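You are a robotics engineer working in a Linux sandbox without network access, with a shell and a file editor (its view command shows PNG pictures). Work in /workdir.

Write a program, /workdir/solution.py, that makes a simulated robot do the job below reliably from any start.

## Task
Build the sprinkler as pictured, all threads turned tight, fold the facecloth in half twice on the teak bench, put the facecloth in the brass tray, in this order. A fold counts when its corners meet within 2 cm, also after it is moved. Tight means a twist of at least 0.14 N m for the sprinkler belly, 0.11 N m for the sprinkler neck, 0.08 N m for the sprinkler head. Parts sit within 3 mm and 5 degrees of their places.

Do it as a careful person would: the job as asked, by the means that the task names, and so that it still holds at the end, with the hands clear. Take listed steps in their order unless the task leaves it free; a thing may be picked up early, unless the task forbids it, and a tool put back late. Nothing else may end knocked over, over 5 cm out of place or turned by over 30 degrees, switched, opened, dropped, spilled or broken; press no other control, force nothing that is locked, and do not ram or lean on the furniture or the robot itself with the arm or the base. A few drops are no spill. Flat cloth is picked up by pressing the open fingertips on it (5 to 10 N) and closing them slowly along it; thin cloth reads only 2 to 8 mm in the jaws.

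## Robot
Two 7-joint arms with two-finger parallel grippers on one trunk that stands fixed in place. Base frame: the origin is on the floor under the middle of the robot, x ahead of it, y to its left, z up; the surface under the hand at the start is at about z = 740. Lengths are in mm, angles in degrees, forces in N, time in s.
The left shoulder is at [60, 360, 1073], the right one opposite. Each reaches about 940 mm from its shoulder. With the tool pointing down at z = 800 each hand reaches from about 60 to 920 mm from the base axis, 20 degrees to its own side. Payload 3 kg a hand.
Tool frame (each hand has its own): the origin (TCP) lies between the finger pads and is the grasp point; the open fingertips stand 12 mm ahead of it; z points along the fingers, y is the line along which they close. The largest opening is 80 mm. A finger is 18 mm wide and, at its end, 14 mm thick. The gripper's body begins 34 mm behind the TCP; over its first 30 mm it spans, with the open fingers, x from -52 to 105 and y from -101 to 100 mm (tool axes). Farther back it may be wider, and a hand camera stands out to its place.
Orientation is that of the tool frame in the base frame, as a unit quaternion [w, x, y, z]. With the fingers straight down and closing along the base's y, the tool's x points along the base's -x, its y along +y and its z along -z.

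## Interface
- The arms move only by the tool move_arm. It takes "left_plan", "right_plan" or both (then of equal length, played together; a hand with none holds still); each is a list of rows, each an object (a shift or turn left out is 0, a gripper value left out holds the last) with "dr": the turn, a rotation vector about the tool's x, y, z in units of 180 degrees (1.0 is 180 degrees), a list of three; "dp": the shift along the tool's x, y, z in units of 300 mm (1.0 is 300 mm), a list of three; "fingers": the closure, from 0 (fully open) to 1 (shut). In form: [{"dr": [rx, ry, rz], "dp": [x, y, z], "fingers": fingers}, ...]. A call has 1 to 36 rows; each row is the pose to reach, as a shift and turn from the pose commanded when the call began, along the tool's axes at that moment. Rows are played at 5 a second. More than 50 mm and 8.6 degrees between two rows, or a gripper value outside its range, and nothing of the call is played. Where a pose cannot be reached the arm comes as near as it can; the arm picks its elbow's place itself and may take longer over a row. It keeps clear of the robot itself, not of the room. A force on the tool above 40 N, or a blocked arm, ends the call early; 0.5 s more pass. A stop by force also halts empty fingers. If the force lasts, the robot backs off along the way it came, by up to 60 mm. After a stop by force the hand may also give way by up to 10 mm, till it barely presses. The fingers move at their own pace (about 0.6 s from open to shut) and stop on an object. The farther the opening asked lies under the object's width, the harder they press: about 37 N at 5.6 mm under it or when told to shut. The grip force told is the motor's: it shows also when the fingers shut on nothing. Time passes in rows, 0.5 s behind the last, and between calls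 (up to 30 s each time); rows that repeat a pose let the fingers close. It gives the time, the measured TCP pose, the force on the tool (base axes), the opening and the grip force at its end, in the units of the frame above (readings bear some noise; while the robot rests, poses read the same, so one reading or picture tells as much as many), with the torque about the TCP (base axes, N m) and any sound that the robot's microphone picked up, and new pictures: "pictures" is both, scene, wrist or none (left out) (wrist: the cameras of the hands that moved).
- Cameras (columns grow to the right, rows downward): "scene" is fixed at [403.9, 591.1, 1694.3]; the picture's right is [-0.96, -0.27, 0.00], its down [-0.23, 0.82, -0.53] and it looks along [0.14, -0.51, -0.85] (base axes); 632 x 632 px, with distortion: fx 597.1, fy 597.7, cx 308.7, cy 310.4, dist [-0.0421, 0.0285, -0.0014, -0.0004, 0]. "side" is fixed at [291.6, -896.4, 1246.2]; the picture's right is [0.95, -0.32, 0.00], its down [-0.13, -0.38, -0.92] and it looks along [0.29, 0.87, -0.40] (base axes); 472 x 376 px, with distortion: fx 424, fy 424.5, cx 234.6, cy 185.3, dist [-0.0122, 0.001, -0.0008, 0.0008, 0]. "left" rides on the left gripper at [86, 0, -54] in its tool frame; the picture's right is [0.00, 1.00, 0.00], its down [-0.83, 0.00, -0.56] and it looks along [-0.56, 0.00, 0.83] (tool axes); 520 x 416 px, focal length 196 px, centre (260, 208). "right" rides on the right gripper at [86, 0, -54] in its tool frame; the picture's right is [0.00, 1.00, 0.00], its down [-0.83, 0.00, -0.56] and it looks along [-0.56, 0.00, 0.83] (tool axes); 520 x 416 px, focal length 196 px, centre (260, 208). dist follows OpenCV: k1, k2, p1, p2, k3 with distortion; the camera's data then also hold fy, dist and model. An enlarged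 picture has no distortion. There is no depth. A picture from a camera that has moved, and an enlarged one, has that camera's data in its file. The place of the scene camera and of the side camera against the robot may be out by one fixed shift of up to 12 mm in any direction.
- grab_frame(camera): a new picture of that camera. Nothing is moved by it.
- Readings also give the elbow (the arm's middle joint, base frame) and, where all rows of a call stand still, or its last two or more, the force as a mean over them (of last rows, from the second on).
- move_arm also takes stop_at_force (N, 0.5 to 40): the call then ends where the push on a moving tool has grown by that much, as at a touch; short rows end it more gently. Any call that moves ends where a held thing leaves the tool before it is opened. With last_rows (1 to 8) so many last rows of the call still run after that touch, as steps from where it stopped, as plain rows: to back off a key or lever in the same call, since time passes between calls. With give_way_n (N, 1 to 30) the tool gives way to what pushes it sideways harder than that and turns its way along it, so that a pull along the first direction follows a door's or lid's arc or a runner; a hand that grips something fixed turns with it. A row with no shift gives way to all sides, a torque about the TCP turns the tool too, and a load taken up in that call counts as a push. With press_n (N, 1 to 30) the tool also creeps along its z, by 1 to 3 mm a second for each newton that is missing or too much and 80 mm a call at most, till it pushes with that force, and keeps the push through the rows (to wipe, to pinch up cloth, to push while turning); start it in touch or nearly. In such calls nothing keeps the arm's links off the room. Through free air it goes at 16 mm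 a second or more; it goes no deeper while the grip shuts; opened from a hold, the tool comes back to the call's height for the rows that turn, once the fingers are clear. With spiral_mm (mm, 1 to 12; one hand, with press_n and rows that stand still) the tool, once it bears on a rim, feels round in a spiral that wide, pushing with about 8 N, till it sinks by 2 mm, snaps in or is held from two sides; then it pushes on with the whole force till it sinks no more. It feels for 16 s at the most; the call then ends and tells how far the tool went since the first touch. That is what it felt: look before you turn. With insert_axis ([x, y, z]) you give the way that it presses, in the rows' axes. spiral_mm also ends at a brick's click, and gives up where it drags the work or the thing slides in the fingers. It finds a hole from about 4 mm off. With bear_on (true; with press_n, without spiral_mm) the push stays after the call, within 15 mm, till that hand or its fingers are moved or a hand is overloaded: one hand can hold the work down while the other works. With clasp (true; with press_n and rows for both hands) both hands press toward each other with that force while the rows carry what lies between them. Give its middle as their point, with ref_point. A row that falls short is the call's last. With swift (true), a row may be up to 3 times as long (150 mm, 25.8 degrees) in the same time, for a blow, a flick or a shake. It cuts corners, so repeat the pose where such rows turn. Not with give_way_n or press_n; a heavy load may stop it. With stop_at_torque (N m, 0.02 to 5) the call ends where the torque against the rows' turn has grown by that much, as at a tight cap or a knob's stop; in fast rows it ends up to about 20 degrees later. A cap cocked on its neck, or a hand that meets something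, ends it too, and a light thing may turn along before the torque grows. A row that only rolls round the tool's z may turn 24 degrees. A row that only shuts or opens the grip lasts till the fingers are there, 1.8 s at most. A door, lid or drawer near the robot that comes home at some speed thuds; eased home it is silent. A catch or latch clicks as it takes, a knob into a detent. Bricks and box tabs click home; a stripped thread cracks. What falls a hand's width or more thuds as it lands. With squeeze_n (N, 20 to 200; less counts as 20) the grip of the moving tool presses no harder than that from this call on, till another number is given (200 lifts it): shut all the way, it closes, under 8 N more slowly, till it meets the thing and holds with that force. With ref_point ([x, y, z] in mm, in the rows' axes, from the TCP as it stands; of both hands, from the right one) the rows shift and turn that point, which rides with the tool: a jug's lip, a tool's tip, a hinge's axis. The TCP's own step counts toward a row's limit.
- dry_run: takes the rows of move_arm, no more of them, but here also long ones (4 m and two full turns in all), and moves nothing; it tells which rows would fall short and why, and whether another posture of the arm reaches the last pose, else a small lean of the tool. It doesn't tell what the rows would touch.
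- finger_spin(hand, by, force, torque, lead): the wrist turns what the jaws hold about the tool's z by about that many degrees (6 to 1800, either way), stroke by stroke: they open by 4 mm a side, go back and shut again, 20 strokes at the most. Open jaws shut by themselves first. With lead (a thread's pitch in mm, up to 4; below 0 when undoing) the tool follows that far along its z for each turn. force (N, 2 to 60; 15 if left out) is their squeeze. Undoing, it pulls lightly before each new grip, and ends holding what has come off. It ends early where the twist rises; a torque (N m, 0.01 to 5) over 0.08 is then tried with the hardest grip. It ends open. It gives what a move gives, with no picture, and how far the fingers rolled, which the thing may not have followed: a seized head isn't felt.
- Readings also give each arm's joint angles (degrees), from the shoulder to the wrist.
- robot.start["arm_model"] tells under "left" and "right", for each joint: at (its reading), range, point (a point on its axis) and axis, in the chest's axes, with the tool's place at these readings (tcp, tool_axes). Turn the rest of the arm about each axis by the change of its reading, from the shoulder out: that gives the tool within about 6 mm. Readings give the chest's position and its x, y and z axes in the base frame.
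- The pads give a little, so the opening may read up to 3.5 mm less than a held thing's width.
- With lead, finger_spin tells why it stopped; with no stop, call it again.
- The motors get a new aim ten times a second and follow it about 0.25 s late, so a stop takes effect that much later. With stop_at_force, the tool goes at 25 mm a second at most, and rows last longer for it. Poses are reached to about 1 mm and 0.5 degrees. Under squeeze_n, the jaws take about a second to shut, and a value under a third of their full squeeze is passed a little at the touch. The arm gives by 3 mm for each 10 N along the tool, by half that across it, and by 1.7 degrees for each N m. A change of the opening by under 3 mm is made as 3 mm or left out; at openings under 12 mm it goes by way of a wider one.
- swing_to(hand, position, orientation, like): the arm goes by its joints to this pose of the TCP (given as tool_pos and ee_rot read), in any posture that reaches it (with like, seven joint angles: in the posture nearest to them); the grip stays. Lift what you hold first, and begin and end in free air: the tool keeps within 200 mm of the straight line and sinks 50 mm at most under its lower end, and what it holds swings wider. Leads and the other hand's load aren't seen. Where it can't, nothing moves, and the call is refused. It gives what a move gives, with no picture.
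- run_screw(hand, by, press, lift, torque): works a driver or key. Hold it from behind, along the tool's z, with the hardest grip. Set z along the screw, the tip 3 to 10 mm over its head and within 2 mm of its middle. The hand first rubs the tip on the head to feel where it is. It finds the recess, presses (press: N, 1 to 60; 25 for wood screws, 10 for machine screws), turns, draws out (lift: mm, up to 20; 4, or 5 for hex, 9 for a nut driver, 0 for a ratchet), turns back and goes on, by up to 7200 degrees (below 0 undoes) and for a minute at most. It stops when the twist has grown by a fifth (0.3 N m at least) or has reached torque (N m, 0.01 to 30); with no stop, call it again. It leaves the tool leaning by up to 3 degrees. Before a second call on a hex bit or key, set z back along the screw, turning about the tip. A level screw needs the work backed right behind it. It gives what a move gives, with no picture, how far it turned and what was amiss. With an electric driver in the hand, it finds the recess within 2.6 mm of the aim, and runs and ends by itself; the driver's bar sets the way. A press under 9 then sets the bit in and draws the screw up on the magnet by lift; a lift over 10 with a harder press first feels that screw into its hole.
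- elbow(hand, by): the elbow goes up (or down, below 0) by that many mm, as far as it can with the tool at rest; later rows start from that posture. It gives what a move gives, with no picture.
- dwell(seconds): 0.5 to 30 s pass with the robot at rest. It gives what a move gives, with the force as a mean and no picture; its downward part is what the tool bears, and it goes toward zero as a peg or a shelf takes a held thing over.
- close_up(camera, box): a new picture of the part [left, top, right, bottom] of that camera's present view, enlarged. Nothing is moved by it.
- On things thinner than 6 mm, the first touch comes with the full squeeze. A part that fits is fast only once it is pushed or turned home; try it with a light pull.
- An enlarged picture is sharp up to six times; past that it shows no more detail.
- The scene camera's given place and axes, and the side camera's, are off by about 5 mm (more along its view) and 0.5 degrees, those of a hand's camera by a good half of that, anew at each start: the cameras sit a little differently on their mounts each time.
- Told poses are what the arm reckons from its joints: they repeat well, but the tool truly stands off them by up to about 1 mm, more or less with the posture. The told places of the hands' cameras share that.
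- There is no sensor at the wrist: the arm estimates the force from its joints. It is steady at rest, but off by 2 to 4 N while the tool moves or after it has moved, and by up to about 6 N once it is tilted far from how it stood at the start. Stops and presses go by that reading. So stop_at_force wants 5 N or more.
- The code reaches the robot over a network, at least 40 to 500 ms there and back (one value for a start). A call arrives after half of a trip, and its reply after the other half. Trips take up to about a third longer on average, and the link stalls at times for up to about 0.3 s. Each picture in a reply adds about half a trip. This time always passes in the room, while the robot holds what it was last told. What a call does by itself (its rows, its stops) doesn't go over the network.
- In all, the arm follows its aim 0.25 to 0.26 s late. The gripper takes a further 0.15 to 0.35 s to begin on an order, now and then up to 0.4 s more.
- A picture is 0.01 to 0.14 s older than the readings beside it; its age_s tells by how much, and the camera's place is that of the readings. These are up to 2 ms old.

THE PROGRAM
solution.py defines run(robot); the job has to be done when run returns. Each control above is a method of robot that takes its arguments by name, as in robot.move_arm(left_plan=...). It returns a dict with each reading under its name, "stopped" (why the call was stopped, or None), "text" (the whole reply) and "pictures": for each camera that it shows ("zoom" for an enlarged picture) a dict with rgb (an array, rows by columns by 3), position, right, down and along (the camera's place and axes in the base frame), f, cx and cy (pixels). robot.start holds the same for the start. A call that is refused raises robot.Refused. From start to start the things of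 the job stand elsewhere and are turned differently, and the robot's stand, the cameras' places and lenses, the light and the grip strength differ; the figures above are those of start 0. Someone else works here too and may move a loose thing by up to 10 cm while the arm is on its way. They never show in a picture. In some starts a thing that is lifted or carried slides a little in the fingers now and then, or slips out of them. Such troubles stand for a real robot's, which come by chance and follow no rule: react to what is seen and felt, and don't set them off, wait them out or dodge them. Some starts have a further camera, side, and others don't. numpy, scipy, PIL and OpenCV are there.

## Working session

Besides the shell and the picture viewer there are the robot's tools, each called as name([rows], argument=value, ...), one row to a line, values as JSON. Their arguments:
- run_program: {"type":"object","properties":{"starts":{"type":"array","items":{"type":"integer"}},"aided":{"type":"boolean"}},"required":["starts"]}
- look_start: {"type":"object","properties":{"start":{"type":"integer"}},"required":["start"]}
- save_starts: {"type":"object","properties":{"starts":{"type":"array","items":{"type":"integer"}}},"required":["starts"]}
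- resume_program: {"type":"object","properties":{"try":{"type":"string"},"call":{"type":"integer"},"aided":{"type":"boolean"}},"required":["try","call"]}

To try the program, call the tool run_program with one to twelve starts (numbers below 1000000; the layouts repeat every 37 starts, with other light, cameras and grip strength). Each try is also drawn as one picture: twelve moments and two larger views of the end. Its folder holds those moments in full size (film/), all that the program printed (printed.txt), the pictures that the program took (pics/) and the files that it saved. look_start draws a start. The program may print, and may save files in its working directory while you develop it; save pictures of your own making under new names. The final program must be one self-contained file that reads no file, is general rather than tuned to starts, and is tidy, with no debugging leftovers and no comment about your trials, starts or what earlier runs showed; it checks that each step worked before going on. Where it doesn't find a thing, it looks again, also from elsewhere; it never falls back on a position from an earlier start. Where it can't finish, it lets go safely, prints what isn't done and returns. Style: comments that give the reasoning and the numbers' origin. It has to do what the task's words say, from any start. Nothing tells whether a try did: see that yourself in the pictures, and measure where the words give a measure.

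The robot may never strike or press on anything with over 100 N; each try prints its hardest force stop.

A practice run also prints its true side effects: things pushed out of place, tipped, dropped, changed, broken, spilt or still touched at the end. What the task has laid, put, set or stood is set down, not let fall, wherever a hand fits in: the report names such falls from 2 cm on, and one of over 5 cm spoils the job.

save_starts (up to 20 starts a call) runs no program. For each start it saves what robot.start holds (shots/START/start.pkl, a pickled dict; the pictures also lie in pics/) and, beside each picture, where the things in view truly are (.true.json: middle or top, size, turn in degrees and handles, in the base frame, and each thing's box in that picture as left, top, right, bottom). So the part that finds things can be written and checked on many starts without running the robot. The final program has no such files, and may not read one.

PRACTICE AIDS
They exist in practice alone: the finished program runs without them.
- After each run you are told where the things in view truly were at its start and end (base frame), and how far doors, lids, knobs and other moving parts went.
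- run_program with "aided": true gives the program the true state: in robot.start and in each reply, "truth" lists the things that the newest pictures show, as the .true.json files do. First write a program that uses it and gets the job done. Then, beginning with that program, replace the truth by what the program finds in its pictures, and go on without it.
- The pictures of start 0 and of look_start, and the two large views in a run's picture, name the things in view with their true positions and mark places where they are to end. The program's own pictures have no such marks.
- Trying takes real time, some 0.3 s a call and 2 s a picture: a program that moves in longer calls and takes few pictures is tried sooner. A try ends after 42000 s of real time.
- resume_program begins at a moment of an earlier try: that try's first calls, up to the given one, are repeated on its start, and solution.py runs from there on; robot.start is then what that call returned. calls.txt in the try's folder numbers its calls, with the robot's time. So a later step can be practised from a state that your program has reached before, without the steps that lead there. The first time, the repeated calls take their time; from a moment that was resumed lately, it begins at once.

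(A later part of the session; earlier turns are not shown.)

```bash
cd /workdir && cat src/50_room.py src/55_scout.py src/65_build.py
```

```text
# ---------------------------------------------------------------- keeping clear
SHOULDER = {'left': np.array([60.0, 360.0, 1073.0]), 'right': np.array([60.0, -360.0, 1073.0])}
WRIST_BACK = 207.0  # from the TCP to the wrist's joint, by the arm's model
WOUND_UP, UNWOUND = 95.0, -150.0  # yaws, counted from the arm's heading, short of joint 7's ends


def arm_heading(hand, point):
    return bearing(point[:3] - SHOULDER[hand])


def in_reach(hand, pose):
    """A quick rule, drawn from dry runs, for the poses that an arm takes without changing posture."""
    wrist = backed(pose, WRIST_BACK)[:3]
    return (290 < norm(wrist - SHOULDER[hand]) < 725
            and UNWOUND - 8 < pose[3] - arm_heading(hand, wrist) < WOUND_UP + 8)


def block_gap(pose, opening, points):
    """The least distance from the hand to these points."""
    blocks = hand_blocks(opening)
    local = ((points - pose[:3]) @ axes_of(pose))[:, None]
    local = local[norm(local[:, 0] - [0, 0, -50]) < 165]
    return norm(np.maximum(np.maximum(blocks[:, 0] - local, local - blocks[:, 1]), 0)).min(initial=40)


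def block_corners(pose, opening):
    blocks = hand_blocks(opening)
    corners = blocks[:, list(itertools.product((0, 1), repeat=3)), [0, 1, 2]].reshape(-1, 3)
    return pose[:3] + corners @ axes_of(pose).T


Stance = namedtuple('Stance', 'hand pose joints')
Route = namedtuple('Route', 'ways end')


def stance(arms, hand):
    return Stance(hand, arms.pose(hand), arms.joints(hand))


class Room:
    """The things on the bench, for the hands and the arms to keep clear of."""

    def __init__(self, layout, chains):
        self.layout, self.chains = layout, chains
        self.solids = layout.solids()
        self.parts = {}  # by name; the foot stands for all that is built on it

    def others(self, name):
        return [part for key, part in self.parts.items() if key != name]

    def obstacles(self, but=None):
        return np.vstack([self.solids] + [part.surface() for part in self.others(but)])

    def ball_gap(self, centres, radii, points):
        """The least distance from these balls to the points, the wall and the ground."""
        gaps = [spatial.distance.cdist(centres, points).min(1), self.layout.wall - centres[:, 1],
                centres[:, 2] - self.layout.floor(centres)]
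        return (np.min(gaps, axis=0) - radii).min()

    def gap(self, pose, opening, points, load=None):
        """The hand's least distance to the points and the wall; below 0 if it is too low."""
        corners = block_corners(pose, opening)
        if (corners[:, 2] < self.layout.floor(corners) + 1).any():
            return -1.0
        gaps = [block_gap(pose, opening, points), self.layout.wall - 10 - corners[:, 1].max()]
        if load:
            gaps.append(self.ball_gap(load.centre[None], load.shape.reach, points))
        return min(gaps)

    def lets_in(self, hand, pose, opening, points, margin):
        """Whether the hand can come to this pose both from above and along its fingers."""
        way = [pose, *(backed(pose, d) for d in (20, 45, 70)),
               *(shifted(start, UP * d) for start in (pose, backed(pose, 60)) for d in (30, 70, 120))]
        return all(in_reach(hand, stage) for stage in way[:4]) and all(
            self.gap(stage, opening, points) >= margin for stage in way)

    def trace(self, start, ways, points):
        """The stance after these waypoints, if the joints get there and the links stay clear."""
        chain = self.chains[start.hand]
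        postures = chain.track(start.joints, steps_through([start.pose, *ways], turn=12))
        # An arm that is nearer than 15 mm to something already may at least move away.
        margin = min(15, self.ball_gap(*chain.balls(start.joints), points) - 3)
        if postures and all(self.ball_gap(*chain.balls(q), points) > margin for q in postures[::-1]):
            return Stance(start.hand, ways[-1], postures[-1])
        return None

    def route(self, start, goal, opening, load=None):
        """The lowest way up, across and down to a pose that is clear, or None."""
        points = self.obstacles(load and load.shape.name)

        def crossings():
            for z in start.pose[2] + np.arange(0, 330, 30):
                first, last = at_height(start.pose, z), at_height(goal, max(z, goal[2]))
                upright = [np.r_[pose[:4], 0, 0] for pose in (first, last)]
                for ways in ([first, last], [first, *upright, last]):
                    if all(self.gap(pose, opening, points, load and load.carried(start.pose, pose)) > 18
                           for pose in steps_through(ways, stride=25, turn=12)):
                        yield ways

        for ways in itertools.islice(crossings(), 5):
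            end = self.trace(start, [*ways, goal], points)
            if end:
                return Route(ways, end)
        return None


def straighten(arms, room, hand, beyond=50):
    """Move by move the shoulder's joints wind up against each other; this undoes it in time."""
    if np.abs(arms.joints(hand)[[0, 2]]).max() > beyond:
        # Here the upper arm stands upright, so those joints turn back without moving the hand.
        travel(arms, room, hand, pose_at(SHOULDER[hand] + [530, 0, 20]))
        arms.unwind(hand)
        log('  unwound', arms.joints(hand), arms.pose(hand))


LOOSE_TOP = BOARD_TOP + NECK.height + 30  # under this the TCP may meet a thing that was moved


def travel(arms, room, hand, goal, opening=None, load=None):
    """Takes the hand up, across and down to a pose."""
    widest = max(arms.width(hand), opening or 0)
    route = room.route(stance(arms, hand), goal, widest, load)
    if not route:
        arms.raise_elbow(hand)
        route = room.route(stance(arms, hand), goal, widest, load)
    if not route:
        raise Mishap('there was no clear way')
    first, *ways = route.ways
    if first[2] > arms.pose(hand)[2] + 1:
        arms.move(hand, first)
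    arms.move(hand, *ways, at_height(goal, np.clip(LOOSE_TOP, goal[2], ways[-1][2])), opening=opening)
    if arms.pose(hand)[2] > goal[2] + 2 and arms.feel(hand, goal):
        raise Mishap('something was in the way')


# ---------------------------------------------------------------- looking at the sprinkler
OVERVIEW = pose_at((430, 280, 1090), pitch=15)  # shows the bench from the tray to the wall
# From the board's middle: x, y and the pitch at which the fingers hide none of the parts.
SURVEY = ((-15, -140, 15), (-100, 0, 5), (-15, 140, 15), (-60, 280, 10))
# Yaw from the arm's heading, pitch and distance. Seen from opposite sides, a camera's errors
# cancel; to measure those errors takes two distances as well.
STUDY = ((85, -10, 130), (-30, -10, 130), (-145, -10, 130))
CALIBRATION = ((90, 0, 120), (10, 0, 220), (-70, 0, 120), (-145, 0, 190))
SURE = 0.3  # fitted parts score 0.4 to 0.7, and fits to the wrong thing under 0.25


class Scout:
    """Finds the sprinkler's parts with the left hand's camera and keeps the room up to date."""

    def __init__(self, arms, eyes):
        self.arms, self.eyes = arms, eyes
        self.room = None
        self.calibrated = False

    def survey(self, built, started, attempt):
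        """Looks the bench over for the foot, with the parts that are on it, and the loose parts."""
        aside = heading(137 * attempt) * min(25 * attempt, 50)  # each time from other places
        now = self.arms.pose('left')
        self.arms.move('left', at_height(now, max(now[2], 1060)))
        self.arms.move('left', shifted(OVERVIEW, aside), opening=WIDE_OPEN)
        self.arms.raise_elbow('left')
        whole = self.eyes.whole('left')
        board = Layout([whole]).board
        # The parts start on the board or just beside it. Later they may be anywhere up to the wall.
        area = Oblong(board.centre + [-20, 90 * bool(attempt), 0], 0, (480, 700) if attempt else (420, 420))
        views = []
        for x, y, pitch in SURVEY[:4 if attempt else 3]:
            spot = np.maximum(board.centre + [x, y, 0] + aside, [350, 0, 1040])
            self.arms.move('left', pose_at(spot, pitch=pitch))
            views.append(self.eyes.closer('left', area.corners(), tiles=2))
        if not self.calibrated:
            self.find_parts([whole, *views], area, [[FOOT]])
            self.calibrate()
            for view in (whole, *views):
                view.remount(self.eyes.mount['left'])
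        loose = [step.shape for step in STEPS[built + started:]]
        # A small shape fits inside a large thing, so the large ones are found first.
        self.find_parts([whole, *views], area, [[STACKS[built + started]]] + [
            [shape] for shape in loose if shape.reach > 30] + [[s for s in loose if s.reach <= 30]])

    def find_parts(self, views, area, groups):
        self.room = Room(Layout(views), self.arms.chain)
        search = Search(views[1:], self.room.layout)
        log('  layout', self.room.layout.front - SPY.truth['bench']['top'][0], self.room.layout.wall - SPY.truth['bench']['top'][1]) if 'bench' in SPY.truth else 0
        for shapes in groups:
            while shapes:
                part, sure = search.find(shapes, area.centre, np.r_[area.half + 30, 0], count=2)
                log('  found', part, sure)
                if sure < 0.25:
                    break
                self.room.parts[part.shape.name] = part
                search.explain(part)
                shapes = [shape for shape in shapes if shape is not part.shape]
        if 'foot' not in self.room.parts:
            raise Mishap('the foot was not seen')

    def viewpoint(self, part, yaw, pitch, distance):
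        """The pose nearest to the one asked for that is free and points the fingers at the part."""
        points = self.room.obstacles()
        choices = itertools.product(range(-60, 61, 20), (0, 15, 30, 45), (0, 40, 80, 130, 190))
        for turn, lean, more in sorted(choices, key=lambda c: abs(c[0]) + c[1] + c[2] / 3):
            pose = pose_at(part.centre, arm_heading('left', part.centre) + yaw + turn, pitch + lean)
            pose = backed(pose, distance + more)
            if (in_reach('left', pose) and self.room.gap(pose, WIDE_OPEN, points) > 25
                    and self.room.route(stance(self.arms, 'left'), pose, WIDE_OPEN)):
                return pose
        raise Mishap(f'there was no place to see the {part.shape.name} from')

    def look_round(self, part, looks):
        """Enlarged pictures of a part from several sides."""
        straighten(self.arms, self.room, 'left')
        wound = self.arms.pose('left')[3] - arm_heading('left', part.centre)
        views = []
        for look in looks[::1 if abs(looks[0][0] - wound) < abs(looks[-1][0] - wound) else -1]:
            travel(self.arms, self.room, 'left', self.viewpoint(part, *look), WIDE_OPEN)
            self.arms.raise_elbow('left')
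            views.append(self.eyes.closer('left', part.envelope(18)))
        return views

    def calibrate(self):
        """Measures how the camera sits on the hand, with the foot on the board as the mark."""
        foot = self.room.parts['foot']
        # The other parts are not known yet, so the hand keeps over the tallest.
        views = self.look_round(foot, CALIBRATION)
        mount = np.zeros(6)
        foot = align(views, stack_at(foot.centre, 0), (6, 6, 0, 0), (12, 8, 6, 4, 3, 2, 1.5, 1, 0.7, 0.7), mount)
        log('  mount', mount[:3], np.degrees(mount[3:]), foot, edge_support(views, foot))
        if min(edge_support([view], foot) for view in views) < 0.45:
            raise Mishap('the foot did not stay put while it was looked at')
        self.eyes.mount['left'], self.calibrated = mount, True

    def study(self, name):
        """Looks closely at a loose part and returns it as it now lies."""
        if name not in self.room.parts:
            raise Mishap(f'the {name} was not seen')
        part = self.room.parts[name]
        search = Search(self.look_round(part, STUDY), self.room.layout)
        for other in self.room.others(name):
            search.explain(other)
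        part, sure = search.find([part.shape], part.centre, np.array([18, 18, 0]), known=[part])
        log('  study', part, sure, 'turned', max([f[1] for f in search.fits if f[0].axis @ part.axis < 0.9] + [0]))
        if sure < SURE:
            raise Mishap(f'the {name} was not where it had been')
        self.room.parts[name] = part
        return part

    def locate_stack(self, views, count):
        """The foot with so many parts on it, as these pictures show it."""
        before = stack_at(self.room.parts['foot'].centre, count)
        stack = align(views, before, (8, 8, 0.5, 0), windows=(12, 9, 6, 4, 3, 2, 1.5, 1, 0.7))
        log('  stack', stack, stack.centre - before.centre, [edge_support([v], stack) for v in views])
        if min(edge_support([view], stack) for view in views) < 0.3:
            raise Mishap('the foot was not where it had been')
        return stack

    def inspect(self, built):
        """Looks at the next step's seat. Returns its part, or None if that is not there."""
        step = STEPS[built]
        whole = stack_at(self.room.parts['foot'].centre, built + 1)
        views = self.look_round(whole, STUDY)
        stack = self.locate_stack(views, built)
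        self.room.parts['foot'] = stack_at(stack.centre, built + 1)
        seated = stack.at(step.seat + step.shape.height / 2)
        fits = [align(views, Part(step.shape, seated + UP * rise), (1, 1, 2, 3), windows=(3, 2, 1.5, 1, 0.7))
                for rise in (0, 4, 8)]
        part = max(fits, key=lambda fit: edge_support(views, fit))
        log('  inspect', part, edge_support(views, part), part.centre - seated)
        return part if edge_support(views, part) > 0.3 else None


# ---------------------------------------------------------------- building the sprinkler
STROKE = WOUND_UP - UNWOUND - 5
# The foot is loose on the board. A light push keeps it still while a thread runs in. It then
# slips round at about 0.013 N m for each newton, so the push sets the twist and also limits it.
LIGHT_PUSH, FIRM_PUSHES = 7, (15, 18, 21, 24)
# A part finds its seat from about 1.2 mm off, so these aims leave no gap between them.
NUDGES = [np.zeros(3)] + [heading(angle) * reach for reach, count in ((1.4, 6), (2.8, 12))
                          for angle in np.arange(count) * 360 / count]
CROWDED = 125  # nearer to the foot than this, the hand's body may not fit in beside the stack


class Builder:
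    """Builds the sprinkler on its foot with the left hand."""

    def __init__(self, arms, eyes):
        self.arms, self.eyes = arms, eyes
        self.scout = Scout(arms, eyes)
        self.built = 0  # steps that are done
        self.started = False  # whether the next step's part has got onto its seat
        self.held = None  # the part in the hand as it lay when it was taken, and the grip

    @property
    def room(self):
        return self.scout.room

    def build(self):
        """Returns whether the sprinkler is complete."""
        mishaps = []  # how many steps were done at each
        while mishaps.count(self.built) < 8:
            try:
                self.free_the_hand()
                self.scout.survey(self.built, self.started, len(mishaps))
                while self.built < len(STEPS):
                    self.add(STEPS[self.built])
                return True
            except Mishap as mishap:
                print(f'Sprinkler: {mishap}.')
                mishaps.append(self.built)
        return False

    def add(self, step):
        if self.started:
            part = self.on_its_seat(step)
            self.take(part, top_grip(part, step, arm_heading('left', part.centre) + WOUND_UP))
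        else:
            if self.built < 3:
                self.clear_round_the_foot()
            self.take(*self.ready(step))
            self.insert(step)
        if step.thread:
            self.screw(step)
        else:
            self.arms.roll('left', 20, press_n=LIGHT_PUSH)  # a little turn lets it slip home
        self.let_go()
        part = self.on_its_seat(step)
        if abs(part.at(0)[2] - BOARD_TOP - step.seat) > 2.5 or part.tilt > 4:
            raise Mishap(f'the {step.shape.name} is not home')
        self.built, self.started = self.built + 1, False

    def on_its_seat(self, step):
        part = self.scout.inspect(self.built)
        if part is None:
            self.started = False
            raise Mishap(f'the {step.shape.name} is not on its seat')
        return part

    def ready(self, step):
        """Gets a part to stand upright where it can be taken from above. Returns it and that grip."""
        name = step.shape.name
        for _ in range(7):
            part = self.scout.study(name)
            grip = plan_top_grip(self.arms, self.room, part, step) if part.tilt < 6 else None
            if grip:
                return part, grip
            if not self.shift(part, step):  # clear the nearest neighbour away
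                loose = [other for other in self.room.others(name) if other.shape.name != 'foot']
                loose.sort(key=lambda other: norm(other.surface() - part.centre).min())
                if not (loose and self.shift(self.scout.study(loose[0].shape.name))):
                    raise Mishap(f'there was no way to take the {name}')
        raise Mishap(f'the {name} would not stand up')

    def shift(self, part, step=None):
        """Sets a part down in the open; for a step, nearer upright. Returns whether there was a way."""
        plan = (step and part.tilt >= 6 and plan_move(self.arms, self.room, part, tippings(part, step))
                or plan_move(self.arms, self.room, part, carryings(part)))
        log('  move', plan)
        if plan:
            self.take(part, plan[0])
            self.set_down(plan[1])
        return bool(plan)

    def clear_round_the_foot(self):
        """Moves the last parts off, where the hand could not get at them beside the tall neck."""
        for step in STEPS[3:]:
            part = self.room.parts.get(step.shape.name)
            if part and norm((part.centre - self.room.parts['foot'].centre)[:2]) < CROWDED:
                self.shift(self.scout.study(step.shape.name), step)

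    def take(self, part, grip):
        """Grips a part, if it is still where it was seen."""
        arms, name, pose = self.arms, part.shape.name, grip.pose
        lookout, hover = hover_over(part, pose)
        travel(arms, self.room, 'left', lookout, WIDE_OPEN)
        view = self.eyes.closer('left', part.envelope(8))
        again = align([view], part, (1, 1, 0.5, 1), windows=(1.5, 1, 0.7))
        log('  check', name, again.centre - part.centre, edge_support([view], again))
        if edge_support([view], again) < 0.3 or norm(again.centre - part.centre) > 2.5:
            raise Mishap(f'the {name} has moved')
        arms.grip(['left'], grip.opening)
        if arms.feel('left', hover, pose) and norm((arms.pose('left') - pose)[:3]) > 2.5:
            raise Mishap(f'the hand touched something on its way to the {name}')
        arms.grip(['left'], 0)
        self.held = (part, grip._replace(pose=arms.pose('left')))
        log('  took', name, arms.width('left'), grip.width, (arms.pose('left') - pose))
        self.check_hold()

    def check_hold(self):
        part, grip = self.held
        # A part gripped askew, or at a flange, may go over onto a narrower piece.
        if not grip.width / 2 < self.arms.width('left') < grip.width + 5:
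            raise Mishap(f'the {part.shape.name} is not properly in the hand')

    def load(self):
        part, grip = self.held
        return part.carried(grip.pose, self.arms.pose('left'))

    def set_down(self, place):
        arms = self.arms
        travel(arms, self.room, 'left', shifted(place, UP * 20), load=self.load())
        self.check_hold()
        arms.feel('left', shifted(place, -UP * 3), stride=2)
        log('  set down', arms.pose('left') - place, arms.width('left'))
        arms.move('left', shifted(arms.pose('left'), UP * 1.0))
        part = self.load()
        self.room.parts[part.shape.name] = part
        self.let_go()

    def let_go(self):
        """Takes the push off, opens the jaws just enough, and draws them back off the part."""
        arms = self.arms
        arms.ease('left')
        if self.held:
            arms.grip(['left'], max(self.held[1].opening, arms.width('left') + JAW_PLAY[-1]))
        self.held = None
        pose = arms.pose('left')
        arms.move('left', backed(pose, 15), backed(pose, 55), stride=15)

    def free_the_hand(self):
        """After a mishap: sets down what is still held, and backs off."""
        arms = self.arms
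        if self.held and not self.started and arms.width('left') > 4:
            grip = Grip(arms.pose('left'), arms.width('left'), arms.width('left') + JAW_PLAY[0])
            self.held = (self.load(), grip)
            place = plan_set_down(self.room, stance(arms, 'left'), *self.held, grip.pose[4])
            if place is None:
                raise Mishap('there was no room to set the part down')
            self.set_down(place)
        elif self.held or arms.pose('left')[2] < 1000:
            self.let_go()

    def foot_of_load(self, step):
        """Where the bottom of the upright part in the hand is, counted from the TCP."""
        pose = self.arms.pose('left')
        fingers = axes_of(pose)[:, 2]
        meant = Part(step.shape, pose[:3] + fingers * (step.top_grip[0] - step.shape.height / 2), -fingers)
        views = [self.eyes.closer('left', meant.envelope(14))]
        # It may have slid toward the tips.
        fits = [align(views, Part(step.shape, meant.centre + fingers * slid, -fingers),
                      (0.7, 0.7, 3, 2), windows=(4, 3, 2, 1.5, 1, 0.7)) for slid in (0, 5, 10, 15)]
        part = max(fits, key=lambda fit: edge_support(views, fit))
        log('  in hand', part.at(0) - meant.at(0), part.tilt, edge_support(views, part))
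        if (edge_support(views, part) < SURE or part.tilt > 4
                or norm((part.centre - meant.centre)[:2]) > 3):
            raise Mishap(f'the {step.shape.name} has slipped askew in the hand')
        return part.at(0) - pose[:3]

    def insert(self, step):
        """Carries the held part over the stack and lowers it onto its seat."""
        arms, room, name = self.arms, self.room, step.shape.name
        stack = room.parts['foot']
        over = stack.at(stack.shape.height + step.top_grip[0] + 22)
        yaw = arm_heading('left', over) + WOUND_UP
        travel(arms, room, 'left', pose_at(over, yaw - 180), load=self.load())
        views = [self.eyes.closer('left', stack.envelope(10))]
        arms.move('left', pose_at(over, yaw))
        views.append(self.eyes.closer('left', stack.envelope(10)))
        self.check_hold()
        stack = self.scout.locate_stack(views, self.built)
        offset = self.foot_of_load(step)
        seat = stack.at(step.seat + step.run)
        for nudge in NUDGES:
            aim = pose_at(seat + nudge - offset, yaw)
            clear = stack.at(stack.shape.height + 5)[2] - offset[2]
            arms.settle('left', at_height(aim, clear))
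            arms.feel('left', shifted(aim, -UP * 4), stride=2)
            log('  inserted', name, nudge[:2], arms.pose('left') - aim, arms.reply['left_contact_force'])
            if arms.pose('left')[2] < aim[2] + 2.5:
                break
            arms.move('left', at_height(arms.pose('left'), clear + 10))
            self.check_hold()
            again = self.foot_of_load(step)
            if abs(again[2] - offset[2]) > 2.5:  # it has slid since
                offset = again
        else:
            raise Mishap(f'the {name} did not go in')
        arms.ease('left')
        self.started = True
        del room.parts[name]
        room.parts['foot'] = stack_at(stack.centre, self.built + 1)

    def twist(self, **options):
        """Turns on in short steps and returns the mean torque, whose error changes with each move."""
        readings = []
        for _ in range(6):
            self.arms.roll('left', 7, **options)
            readings.append(self.arms.reply['left_ft_torque'][2])
        log('    twist', options, np.mean(readings), readings, self.arms.pose('left')[2], self.arms.width('left'))
        return np.mean(readings)

    def wind_back(self, pose, width):
        """Opens the jaws round the part and turns them back for the next stroke."""
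        self.arms.ease('left')
        self.arms.grip(['left'], width + 10)
        self.arms.roll('left', self.arms.pose('left')[3] - pose[3])
        self.arms.move('left', pose)

    def screw(self, step):
        """Turns the held part in, stroke by stroke, till it bears the twist that the task asks for."""
        arms, thread, width = self.arms, step.thread, step.top_grip[1]
        home = at_height(arms.pose('left'), BOARD_TOP + step.seat + step.top_grip[0])
        strokes = int(np.ceil(thread.turns * 360 / STROKE))
        for left in range(strokes)[::-1]:
            arms.roll('left', STROKE, press_n=LIGHT_PUSH)
            log('    stroke', arms.pose('left') - home, arms.width('left'), arms.reply['left_ft_torque'][2])
            self.wind_back(shifted(home, UP * step.run * left / strokes), width)
            if left:
                arms.grip(['left'], 0)
                self.check_hold()
        # What the torque reads with nothing in the jaws, over the same stretch of the turn.
        idle = np.mean([self.twist(), self.twist()])
        for push in FIRM_PUSHES:
            self.wind_back(home, width)
            arms.grip(['left'], 0)
            self.check_hold()
            for _ in range(3):
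                if self.twist(press_n=push) - idle > thread.twist:
                    return
                if arms.pose('left')[2] < home[2] - 5:  # the pads have slid down the part
                    break
        raise Mishap(f'the {step.shape.name} did not come tight')
```

```bash
cd /workdir && python3 tools/folds.py 041; ls runs | tail -30; ls runs/041_start11
```

```text
 10 1032 #284 n(  0, -1) f(-12, -9) | 8.9 #297 ( -1, -2)( -4, -1)( 26, 11) 32 | 15.2 #317 ( -4,  0)( -5,  1)( 15,  8) 21
 11 3210 # 83 n( -4,  4) f(-15, -9) | 8 #105 (  0,  1)(-15, 20)(  4, 22) 25 | 14.4 #118 (  3, -5)(-10, 11)( 11,  2) 23 | 15.8 #131 ( -9, 10)(-18, 33)(  0, 25) 38
 11 0123 #229 n( -1,  2) f(-13,-10) | 8.4 #242 ( -2,  1)(-15,  8)(  4, 10) 19 | 16.1 #262 (-12,  5)(-24, 20)( -7, 20) 31
 24 0123 #325 n( -6,  3) f(-20,-11) | 7.6 #338 ( -7,  4)(-22,  7)(-19, 10) 23 | 14.8 #354 ( -8,  1)(-22,  7)(-18,  6) 23 | 19.2 #367 (-14,  6)(-25, 11)(-23, 13) 27
 25 3210 # 87 n( -3, -2) f(-12, -9) | 9.2 #100 ( -2, -3)( -9,  4)(  5, 10) 15 | 15.2 #120 (-13,  8)(-14, 16)( -5, 19) 21
 25 0123 #342 n( -4, -3) f(-11, -5) | 7.3 #355 ( -2, -5)(-15,  6)(  2,  7) 17 | 15.5 #375 (-12,  7)(-22, 19)( -4, 16) 29
  3 3210 # 89 n( -2,  0) f( -9, -5) | 9.3 #102 (  3, -3)( -8, 11)(  9, 11) 18 | 15.8 #122 ( -8,  3)(-20, 15)( -7,  9) 25
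  3 2301 #311 n(  1,-23) f(-11, -3) | 9 #324 (  1,-18)(  3,-31)(191,-91) 212 |  #332 (  3,-17)(  7,-30)(200,-68) 211 | 18 #345 (  4,  7)(  3,  4)(157,-92) 182
  4 3210 # 84 n( -1,  3) f(-15, -9) | 8.8 #97 (  0,  2)( -7, 13)(  3, 16) 16 | 12.8 #112 (  1, -4)( -3,  3)(  7,  2) 10 | 16 #125 (-11, 13)(-12, 21)( -4, 23) 24
  5 2301 #113 n( -1, -4) f(-11, -8) | 12 #126 ( -3, -4)( -6, -3)(  3,  2) 10 | 15.7 #146 ( -8, -1)(-18,  1)( -1,  0) 18
  5 2301 #276 n( -5, -1) f(-15,-13) | 7.8 #289 ( -5, -1)( -7, -4)( -4,  6) 10 | 15.4 #309 (-15,  1)(-10, -6)( -9,  0) 15
037_start5
037_start9
038_start10
038_start25
038_start28
038_start3
038_start4
038_start5
039_start10
039_start24
039_start25
039_start28
039_start3
039_start35
039_start4
039_start5
040_start10
040_start25
040_start28
040_start3
040_start4
040_start5
041_start10
041_start11
041_start24
041_start25
041_start28
041_start3
041_start4
041_start5
calls.txt
film
film.png
log.txt
moves.pkl
pics
printed.txt
shots.pkl
solution.py
```

```bash
cd /workdir && ls runs | grep -E '^03[4-7]' | tr '\n' ' '; echo; grep -n "CARRY\|VARIANT\|variant" runs/035_start*/solution.py | head -12; for d in runs/035_start* runs/036_start* runs/037_start*; do echo == $d; grep -E "carry|T piece|T pad|T tray|variant|pinched right (7|8|6)" $d/log.txt | cut -c1-170 | head -14; done 2>/dev/null | head -150
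```

```text
034_start10 034_start11 034_start16 034_start23 034_start24 034_start25 034_start28 034_start3 034_start34 034_start35 034_start4 034_start5 035_start10 035_start11 035_start16 035_start23 035_start24 035_start25 035_start28 035_start3 035_start35 035_start4 035_start5 035_start9 036_start10 036_start11 036_start16 036_start23 036_start24 036_start25 036_start28 036_start3 036_start35 036_start4 036_start5 036_start9 037_start10 037_start11 037_start16 037_start23 037_start24 037_start25 037_start28 037_start3 037_start35 037_start4 037_start5 037_start9 
runs/035_start10/solution.py:1765:CARRY = dict(across=40, above=4)
runs/035_start10/solution.py:2100:        arms, across = self.arms, CARRY['across']
runs/035_start10/solution.py:2112:            (inset + 25, 65), (inset, rest + CARRY['above']))], stride=12)
runs/035_start10/solution.py:2226:            FOURFOLD,CARRY['above']=TR[(i//2+k)%4]; log('V',FOURFOLD,CARRY)
runs/035_start11/solution.py:1765:CARRY = dict(across=40, above=4)
runs/035_start11/solution.py:2100:        arms, across = self.arms, CARRY['across']
runs/035_start11/solution.py:2112:            (inset + 25, 65), (inset, rest + CARRY['above']))], stride=12)
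runs/035_start11/solution.py:2226:            FOURFOLD,CARRY['above']=TR[(i//2+k)%4]; log('V',FOURFOLD,CARRY)
runs/035_start16/solution.py:1765:CARRY = dict(across=40, above=4)
runs/035_start16/solution.py:2100:        arms, across = self.arms, CARRY['across']
runs/035_start16/solution.py:2112:            (inset + 25, 65), (inset, rest + CARRY['above']))], stride=12)
runs/035_start16/solution.py:2226:            FOURFOLD,CARRY['above']=TR[(i//2+k)%4]; log('V',FOURFOLD,CARRY)
== runs/035_start10
 162 #75    T piece [[383 11 12] [397 7 3] [1 4 3] [-3 16 16]] e1 14 12 max 400 open 0.52 top 24
 200 #92    T piece [[28 -18 14] [36 -13 28] [29 -4 3] [24 5 9]] e1 10 11 max 23 open 0.28 top 36
 236 #107    T piece [[1 3 21] [8 6 37] [23 14 3] [1 26 8]] e1 8 25 max 25 open 0.26 top 41
 248 #114 PRINT carry: the pinch missed a layer
== runs/035_start11
 162 #75    T piece [[388 6 11] [395 3 4] [-1 2 3] [-3 7 13]] e1 8 6 max 398 open 0.52 top 24
 194 #91    T piece [[-0 -10 12] [18 -7 24] [19 -5 3] [13 -3 8]] e1 18 6 max 19 open 0.27 top 34
 232 #106    T piece [[-6 9 18] [18 5 32] [16 2 3] [5 13 18]] e1 25 14 max 25 open 0.26 top 43
 281 #121    T piece [[-3 26 9] [9 22 40] [10 21 3] [6 27 12]] e1 12 8 max 14 open 0.25 top 49
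 330 #141    T piece [[-0 26 7] [10 19 31] [19 12 7] [11 22 7]] e1 13 12 max 23 open 0.26 top 39
== runs/035_start16
 175 #81    T piece [[386 9 12] [392 5 4] [-3 1 3] [-6 7 11]] e1 7 7 max 398 open 0.52 top 26
 213 #98    T piece [[1 -10 13] [12 -4 20] [17 -5 3] [12 -4 8]] e1 13 5 max 17 open 0.27 top 33
 247 #113    T piece [[-2 0 7] [12 1 19] [167 104 3] [5 7 3]] e1 14 189 max 198 open 0.26 top 58
 282 #128    T piece [[43 1 3] [27 1 36] [176 82 3] [74 21 3]] e1 17 119 max 170 open 0.25 top 58
 334 #149    T piece [[31 18 24] [10 24 63] [170 96 7] [38 33 8]] e1 22 146 max 176 open 0.25 top 71
== runs/035_start23
 138 #78    T piece [[389 6 12] [396 5 3] [1 -1 3] [-2 4 11]] e1 7 6 max 398 open 0.52 top 25
 173 #95    T piece [[16 -18 15] [27 -12 26] [27 -7 3] [23 -6 8]] e1 12 4 max 15 open 0.28 top 37
 214 #110    T piece [[-0 12 8] [4 16 31] [38 15 3] [15 22 3]] e1 6 24 max 38 open 0.25 top 42
 251 #125    T piece [[-14 13 15] [6 8 39] [20 25 3] [22 27 15]] e1 20 3 max 38 open 0.26 top 43
 290 #143    T piece [[34 14 10] [36 8 43] [51 28 7] [61 34 18]] e1 6 12 max 36 open 0.26 top 47
== runs/035_start24
 157 #84    T piece [[389 7 10] [398 4 3] [-1 1 3] [-1 7 13]] e1 9 7 max 399 open 0.52 top 23
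 187 #101    T piece [[14 -16 13] [26 -14 26] [26 -8 3] [25 -7 9]] e1 13 1 max 15 open 0.28 top 35
 222 #116    T piece [[11 10 15] [20 7 45] [55 14 3] [22 19 9]] e1 10 34 max 45 open 0.25 top 49
 258 #131    T piece [[-26 34 8] [-14 23 35] [10 34 3] [-17 43 5]] e1 17 28 max 36 open 0.25 top 45
 295 #149    T piece [[-11 24 11] [3 11 25] [46 20 7] [-4 31 7]] e1 20 50 max 57 open 0.26 top 51
== runs/035_start25
 155 #81    T piece [[386 12 13] [397 6 7] [-1 3 3] [-0 5 9]] e1 12 2 max 398 open 0.52 top 26
 186 #98    T piece [[16 -13 16] [26 -9 26] [17 -4 3] [17 -4 9]] e1 11 0 max 11 open 0.27 top 36
 220 #113    T piece [[-12 5 15] [-3 10 25] [-8 12 3] [-9 14 8]] e1 11 2 max 11 open 0.27 top 34
 252 #128    T piece [[12 8 9] [19 6 35] [59 3 3] [39 10 3]] e1 8 21 max 48 open 0.24 top 44
 309 #148    T piece [[-22 34 13] [-7 27 29] [3 25 7] [-17 41 7]] e1 17 25 max 27 open 0.26 top 48
== runs/035_start28
 160 #75    T piece [[381 11 11] [385 3 3] [-4 20 3] [-10 1 24]] e1 9 20 max 394 open 0.52 top 25
== runs/035_start3
 177 #81    T piece [[389 20 11] [397 5 7] [-1 3 3] [0 13 12]] e1 17 9 max 398 open 0.52 top 28
 440 #191    T piece [[383 24 11] [383 6 10] [-1 21 3] [-8 0 21]] e1 17 22 max 391 open 0.51 top 27
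 475 #208    T piece [[5 -1 13] [12 -3 20] [12 0 3] [7 8 8]] e1 8 9 max 13 open 0.27 top 41
 510 #223    T piece [[0 7 14] [11 4 20] [0 7 3] [-1 16 8]] e1 11 9 max 17 open 0.26 top 40
 552 #238    T piece [[29 10 8] [30 5 31] [55 -3 4] [45 18 3]] e1 5 23 max 29 open 0.25 top 49
 604 #258    T piece [[-11 27 14] [4 15 33] [3 16 7] [-7 38 7]] e1 19 24 max 25 open 0.26 top 45
== runs/035_start35
 182 #83    T piece [[378 7 11] [392 6 3] [-2 2 3] [-8 8 3]] e1 13 9 max 400 open 0.52 top 24
 215 #99    T piece [[11 -14 10] [16 -5 27] [22 -5 3] [13 2 3]] e1 10 11 max 16 open 0.27 top 35
 248 #114    T piece [[3 5 21] [2 9 35] [42 6 3] [29 17 3]] e1 4 17 max 40 open 0.25 top 52
 287 #129    T piece [[-2 25 10] [-2 27 20] [42 24 3] [22 38 3]] e1 2 24 max 44 open 0.24 top 38
 330 #147    T piece [[19 16 7] [19 15 13] [65 21 7] [46 34 11]] e1 1 23 max 47 open 0.25 top 47
== runs/035_start4
 169 #81    T piece [[386 9 13] [392 6 6] [-1 -0 3] [-6 12 9]] e1 7 14 max 398 open 0.52 top 27
 210 #98    T piece [[12 -8 12] [25 -10 20] [28 -10 3] [24 -0 8]] e1 13 11 max 16 open 0.27 top 44
 211 #100 PRINT carry: there was no clear way
== runs/035_start5
 165 #81    T piece [[389 6 11] [397 4 3] [0 2 3] [-3 7 13]] e1 9 6 max 400 open 0.52 top 25
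 200 #98    T piece [[-1 -9 10] [13 -4 20] [19 -2 3] [13 -2 8]] e1 14 5 max 21 open 0.28 top 32
 248 #113    T piece [[30 0 4] [22 4 27] [41 8 7] [36 8 12]] e1 9 4 max 19 open 0.25 top 47
 280 #128    T piece [[-39 31 7] [-19 20 22] [-17 36 3] [-27 42 5]] e1 23 11 max 23 open 0.27 top 40
 328 #148    T piece [[-15 25 10] [1 9 23] [10 26 7] [-2 35 7]] e1 23 15 max 26 open 0.28 top 42
== runs/035_start9
== runs/036_start10
 197 #89    T piece [[386 6 10] [397 3 3] [1 10 3] [-2 21 12]] e1 11 11 max 399 open 0.53 top 22
 232 #102    T piece [[3 5 16] [12 9 29] [20 -5 3] [16 8 9]] e1 9 13 max 19 open 0.27 top 43
 272 #119    T piece [[40 28 5] [41 16 16] [83 -4 3] [76 9 9]] e1 12 16 max 54 open 0.26 top 47
 313 #136    T piece [[7 22 14] [23 8 24] [40 -4 3] [17 14 6]] e1 22 30 max 43 open 0.26 top 43
 356 #155    T piece [[-6 30 14] [12 14 27] [32 3 7] [15 19 12]] e1 24 23 max 47 open 0.26 top 47
== runs/036_start11
 184 #82    T piece [[383 -3 14] [390 5 3] [-2 2 3] [-6 5 8]] e1 11 4 max 396 open 0.52 top 21
 213 #95    T piece [[-3 14 18] [13 18 24] [17 3 3] [15 2 8]] e1 17 2 max 22 open 0.27 top 39
 254 #112    T piece [[23 9 14] [46 8 23] [54 -3 3] [46 -3 8]] e1 23 8 max 33 open 0.26 top 45
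 305 #129    T piece [[19 18 3] [31 20 12] [81 -9 3] [66 -5 4]] e1 12 16 max 68 open 0.29 top 37
 366 #150    T piece [[10 7 7] [19 5 15] [71 -12 7] [60 -8 8]] e1 9 12 max 64 open 0.29 top 39
== runs/036_start16
 169 #77    T piece [[379 -4 8] [393 5 5] [-3 5 3] [-8 3 7]] e1 16 6 max 401 open 0.52 top 22
 198 #90    T piece [[3 7 13] [11 18 30] [12 10 3] [8 8 8]] e1 14 4 max 14 open 0.27 top 36
 237 #107    T piece [[44 -7 3] [43 -3 21] [75 2 3] [62 -4 3]] e1 4 14 max 33 open 0.25 top 39
 277 #124    T piece [[20 -12 10] [31 -12 28] [45 -21 3] [23 -19 3]] e1 10 22 max 26 open 0.25 top 56
 323 #143    T piece [[-39 33 12] [-22 29 24] [21 4 7] [-34 24 7]] e1 17 58 max 66 open 0.27 top 43
== runs/036_start23
 173 #102    T piece [[384 12 12] [388 3 6] [-1 14 3] [-6 -4 21]] e1 10 19 max 395 open 0.51 top 27
 207 #115    T piece [[-2 4 8] [10 7 19] [18 0 3] [15 6 8]] e1 12 7 max 20 open 0.27 top 39
 240 #132    T piece [[17 25 4] [33 13 16] [30 11 3] [32 47 8]] e1 20 36 max 36 open 0.26 top 40
 274 #149    T piece [[50 15 3] [26 9 3] [71 11 3] [62 31 5]] e1 25 22 max 46 open 0.27 top 46
 321 #170    T piece [[-2 12 8] [11 -2 18] [31 11 7] [8 32 7]] e1 19 32 max 34 open 0.28 top 39
== runs/036_start24
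 147 #77    T piece [[384 -3 9] [394 6 3] [-2 1 3] [-5 5 12]] e1 14 6 max 400 open 0.52 top 22
 174 #90    T piece [[2 11 18] [11 15 25] [14 9 3] [12 7 9]] e1 10 3 max 11 open 0.27 top 36
 214 #107    T piece [[48 15 3] [51 8 7] [94 3 3] [81 5 4]] e1 7 13 max 47 open 0.22 top 48
 248 #124    T piece [[-11 9 12] [7 -1 21] [16 -7 3] [-4 -4 3]] e1 20 20 max 31 open 0.24 top 52
 285 #143    T piece [[-34 18 8] [-20 6 18] [12 -4 7] [1 -6 11]] e1 19 11 max 51 open 0.25 top 46
== runs/036_start25
 222 #100    T piece [[384 21 11] [395 5 9] [-1 2 3] [-1 3 9]] e1 19 1 max 396 open 0.52 top 27
 250 #114    T piece [[-1 1 17] [10 5 26] [7 5 3] [7 5 11]] e1 11 0 max 11 open 0.27 top 36
 289 #131    T piece [[20 18 17] [38 9 24] [33 9 3] [27 10 10]] e1 20 6 max 20 open 0.25 top 45
 323 #148    T piece [[6 3 11] [24 -0 24] [53 -15 3] [15 -7 5]] e1 18 38 max 50 open 0.29 top 34
 364 #167    T piece [[22 12 15] [24 5 26] [59 -5 7] [27 -0 9]] e1 7 33 max 40 open 0.28 top 43
== runs/036_start28
 175 #77    T piece [[387 7 10] [397 4 3] [-1 3 3] [-5 2 9]] e1 11 4 max 403 open 0.52 top 24
 210 #90    T piece [[4 0 14] [11 10 27] [13 8 3] [11 7 9]] e1 11 3 max 12 open 0.27 top 37
 253 #107    T piece [[28 13 14] [46 10 25] [57 -2 3] [43 5 7]] e1 18 15 max 32 open 0.25 top 48
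 290 #124    T piece [[15 -5 3] [32 -12 13] [66 -12 3] [47 -9 3]] e1 19 19 max 51 open 0.28 top 37
 340 #144    T piece [[15 8 7] [27 -2 14] [89 12 7] [81 9 7]] e1 16 9 max 74 open 0.28 top 37
== runs/036_start3
 156 #77    T piece [[386 8 11] [395 4 3] [-2 4 3] [-4 9 13]] e1 10 6 max 399 open 0.52 top 25
 186 #90    T piece [[4 1 15] [12 8 28] [13 8 3] [11 6 9]] e1 10 3 max 12 open 0.28 top 36
 222 #107    T piece [[23 13 11] [31 19 26] [51 1 3] [36 1 6]] e1 9 15 max 30 open 0.26 top 32
 267 #124    T piece [[42 8 5] [44 9 16] [83 -2 3] [72 3 6]] e1 2 12 max 42 open 0.25 top 45
 309 #143    T piece [[-25 12 8] [-18 12 25] [-10 6 7] [-6 28 12]] e1 6 23 max 25 open 0.25 top 39
== runs/036_start35
 164 #74    T piece [[380 16 19] [392 10 13] [-1 2 3] [-6 5 13]] e1 14 6 max 399 open 0.53 top 20
 193 #87    T piece [[2 11 10] [10 6 23] [18 6 3] [13 6 9]] e1 9 5 max 17 open 0.27 top 36
 232 #104    T piece [[51 24 3] [45 16 14] [92 6 3] [82 6 7]] e1 9 10 max 48 open 0.23 top 50
 281 #121    T piece [[-4 13 7] [13 -4 20] [15 4 3] [1 11 4]] e1 24 16 max 24 open 0.26 top 40
 333 #140    T piece [[1 22 7] [16 3 17] [14 8 7] [15 37 12]] e1 25 29 max 34 open 0.26 top 42
== runs/036_start4
 174 #79    T piece [[384 13 12] [392 6 5] [-3 1 3] [-7 4 8]] e1 11 5 max 399 open 0.52 top 26
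 206 #92    T piece [[1 -0 16] [10 7 27] [17 -2 3] [12 -1 8]] e1 12 5 max 16 open 0.27 top 36
 242 #109    T piece [[25 17 10] [44 8 25] [62 -8 3] [41 -0 3]] e1 20 22 max 44 open 0.27 top 33
 282 #126    T piece [[51 18 5] [35 20 10] [86 -3 3] [73 -3 4]] e1 16 14 max 56 open 0.25 top 43
 324 #145    T piece [[-15 15 9] [-8 5 20] [35 -10 7] [25 -6 10]] e1 12 11 max 56 open 0.26 top 39
== runs/036_start5
 177 #83    T piece [[386 8 11] [396 4 4] [-1 3 3] [-5 0 8]] e1 11 4 max 401 open 0.51 top 25
 205 #96    T piece [[1 -2 13] [12 7 27] [18 11 3] [14 7 8]] e1 14 6 max 21 open 0.28 top 36
 241 #113    T piece [[40 8 6] [42 6 20] [72 13 3] [63 25 7]] e1 3 15 max 33 open 0.26 top 46
 275 #130    T piece [[18 2 9] [30 3 24] [39 3 3] [26 13 5]] e1 12 17 max 22 open 0.27 top 42
 315 #149    T piece [[19 15 10] [26 14 17] [66 7 7] [52 19 7]] e1 7 18 max 48 open 0.26 top 57
== runs/036_start9
 162 #83    T piece [[386 9 12] [396 6 4] [-1 3 3] [-4 5 8]] e1 11 4 max 400 open 0.52 top 27
 195 #96    T piece [[-1 -0 12] [11 6 27] [17 6 3] [12 6 9]] e1 13 4 max 18 open 0.27 top 35
 231 #114    T piece [[23 6 14] [38 -3 26] [65 -1 3] [58 9 3]] e1 17 13 max 43 open 0.25 top 42
 266 #131    T piece [[23 -3 13] [43 -12 31] [71 7 3] [62 23 3]] e1 22 18 max 49 open 0.26 top 42
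 304 #150    T piece [[9 1 17] [19 -3 29] [51 -3 7] [25 30 7]] e1 11 42 max 42 open 0.27 top 37
== runs/037_start10
 193 #86    T piece [[390 10 12] [399 6 6] [0 4 3] [31 21 8]] e1 10 35 max 399 open 0.51 top 26
 226 #99    T piece [[12 3 42] [24 6 45] [-8 15 3] [19 33 8]] e1 13 33 max 33 open 0.28 top 45
== runs/037_start11
 166 #79    T piece [[385 9 11] [392 6 4] [-1 3 3] [-7 5 8]] e1 8 6 max 399 open 0.51 top 26
 195 #92    T piece [[12 -3 15] [19 7 27] [18 4 3] [12 3 8]] e1 13 7 max 13 open 0.27 top 38
 230 #108    T piece [[-4 0 14] [6 6 29] [194 -18 5] [-6 13 3]] e1 11 202 max 202 open 0.26 top 42
== runs/037_start16
 172 #77    T piece [[382 -1 10] [396 5 7] [-0 -0 3] [-5 4 6]] e1 16 6 max 402 open 0.52 top 20
 203 #90    T piece [[10 12 16] [23 19 30] [15 1 3] [10 5 7]] e1 15 6 max 20 open 0.27 top 38
 245 #106    T piece [[15 2 23] [13 7 44] [38 -10 3] [29 -6 4]] e1 6 9 max 30 open 0.24 top 48
== runs/037_start23
 171 #99    T piece [[385 -5 12] [397 6 7] [-0 -1 3] [-5 -2 9]] e1 17 4 max 402 open 0.52 top 21
 200 #112    T piece [[10 11 14] [20 20 26] [15 7 3] [13 6 8]] e1 13 3 max 15 open 0.27 top 37
 239 #129    T piece [[-25 7 14] [-2 1 21] [-19 2 3] [-27 7 7]] e1 24 10 max 26 open 0.26 top 44
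== runs/037_start24
== runs/037_start25
```

```bash
cd /workdir && python3 tools/p.py 3 520 416 041_start25:100,120,375 041_start3:102,122 041_start5:146
```

```text
(no output)
```

View /workdir/v/a.png

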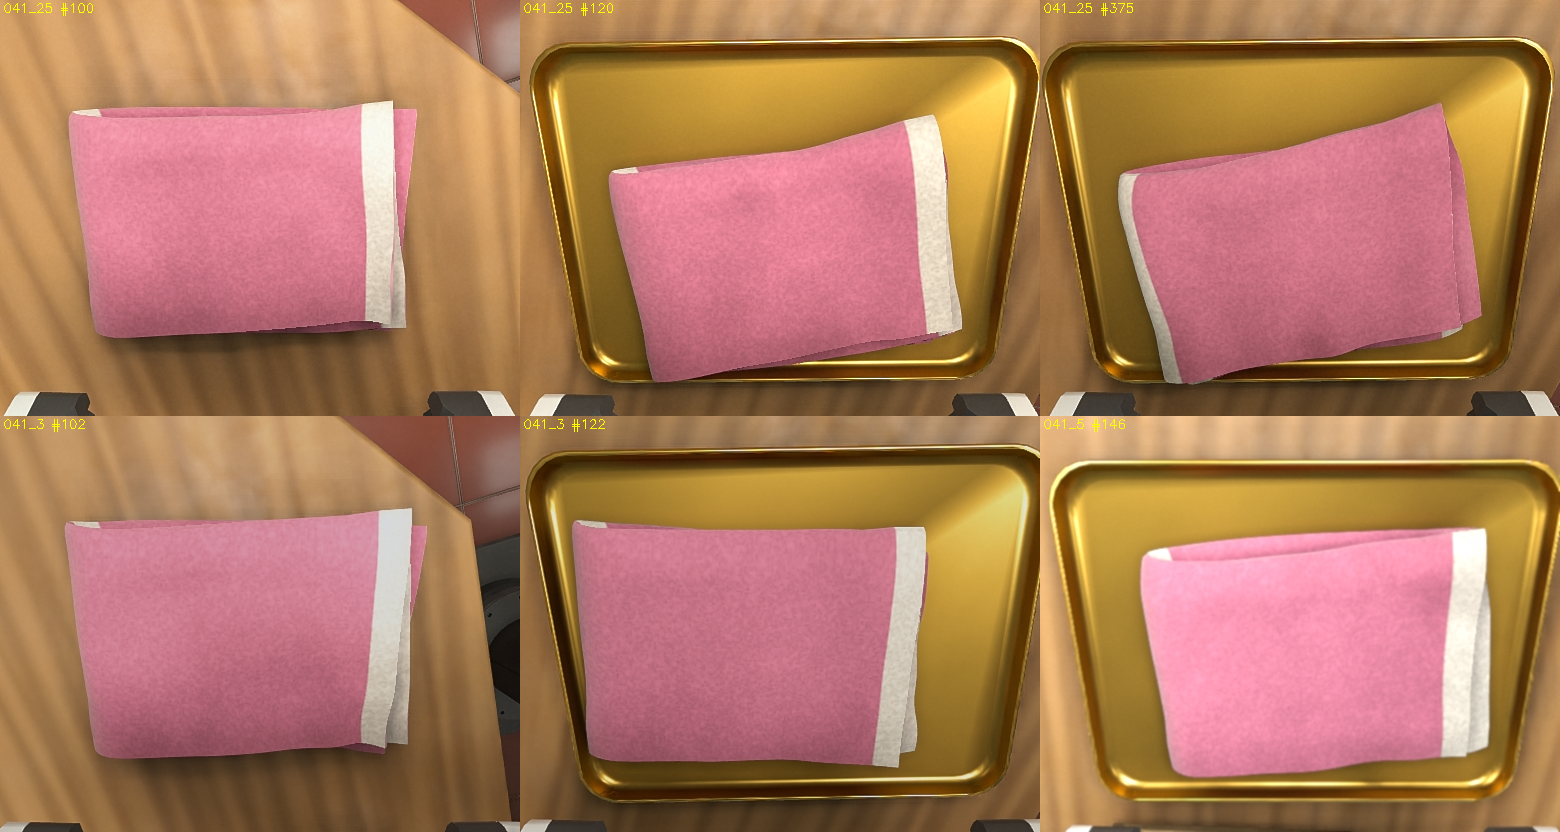

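```bash
cd /workdir && for s in 25 3 5 11; do echo == $s; grep -E "T piece|T lifted|T down|pinched right 80|T arch" runs/041_start$s/log.txt | sed 's/max.*//' | cut -c1-130 | head -7; done; sed -n 100,121p runs/041_start25/calls.txt | cut -c1-150
```

```text
== 25
 207 #87    T piece [[398 3 3] [386 -6 8] [-3 2 8] [-0 4 3]] 
 226 #95    T arch [[205 17 128] [211 13 142] [13 4 8] [15 6 3]] 
 236 #100    T piece [[18 17 28] [4 11 19] [11 4 8] [13 7 3]] 
 247 #107    T piece [[9 9 28] [-5 3 19] [2 -4 8] [4 -1 3]] 
 259 #111   pinched right 80 z 21.9 23.9 w 15.2 lean 20
 264 #113    T lifted [[126 21 251] [118 12 231] [126 -0 222] [128 4 216]] 
 272 #116    T down [[40 21 78] [31 14 59] [39 -2 51] [41 1 45]] 
== 3
 226 #89    T piece [[393 3 3] [384 -2 18] [-4 4 9] [-2 4 3]] 
 245 #97    T arch [[201 15 130] [206 11 139] [16 5 9] [13 5 3]] 
 257 #102    T piece [[25 14 29] [8 14 20] [19 0 8] [16 3 3]] 
 269 #109    T piece [[15 7 29] [-2 7 20] [9 -7 8] [6 -4 3]] 
 281 #113   pinched right 80 z 20.9 23.8 w 15.8 lean 0
 286 #115    T lifted [[147 1 248] [125 7 216] [126 0 211] [122 4 203]] 
 295 #118    T down [[57 -2 68] [36 10 43] [44 -3 38] [36 3 27]] 
== 5
 280 #113    T piece [[386 -6 10] [397 2 8] [-1 3 3] [-2 -1 8]] 
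 297 #121    T arch [[202 22 166] [202 30 149] [16 13 3] [14 9 8]] 
 308 #126    T piece [[10 10 16] [19 15 22] [16 13 3] [13 9 8]] 
 319 #133    T piece [[-0 1 16] [9 6 22] [6 4 3] [3 -0 8]] 
 331 #137   pinched right 80 z 20 23.3 w 15.7 lean 0
 335 #139    T lifted [[122 5 219] [128 16 242] [127 12 198] [126 7 208]] 
 344 #142    T down [[32 7 46] [41 15 66] [41 10 23] [41 4 37]] 
== 11
 241 #83    T piece [[398 3 3] [383 -6 8] [-4 6 9] [0 2 3]] 
 267 #92    T piece [[406 8 3] [398 -2 11] [17 -3 9] [17 -7 3]] 
 284 #100    T arch [[204 19 130] [203 12 139] [18 4 9] [18 -0 3]] 
 296 #105    T piece [[23 22 30] [4 20 22] [19 1 9] [19 -0 3]] 
 303 #110    T piece [[18 7 30] [-1 3 22] [15 -15 9] [15 -16 3]] 
 316 #114   pinched right 80 z 22.3 24.1 w 14.4 lean 20
 325 #118    T piece [[13 -7 32] [-8 2 14] [5 -14 7] [2 -9 3]] 
100 235.9 s close_up
101 238.8 s move_arm
102 240.7 s swing_to
103 243.5 s move_arm
104 243.6 s grab_frame
105 246.4 s move_arm
106 247.3 s move_arm
107 247.4 s close_up
108 249.0 s move_arm
109 252.3 s move_arm
110 253.5 s move_arm
111 259.2 s move_arm
112 263.7 s move_arm
113 263.7 s grab_frame
114 269.5 s move_arm
115 272.5 s move_arm
116 272.6 s grab_frame
117 276.0 s move_arm
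118 278.1 s move_arm
119 279.1 s move_arm
120 279.1 s close_up
121 280.2 s move_arm
```

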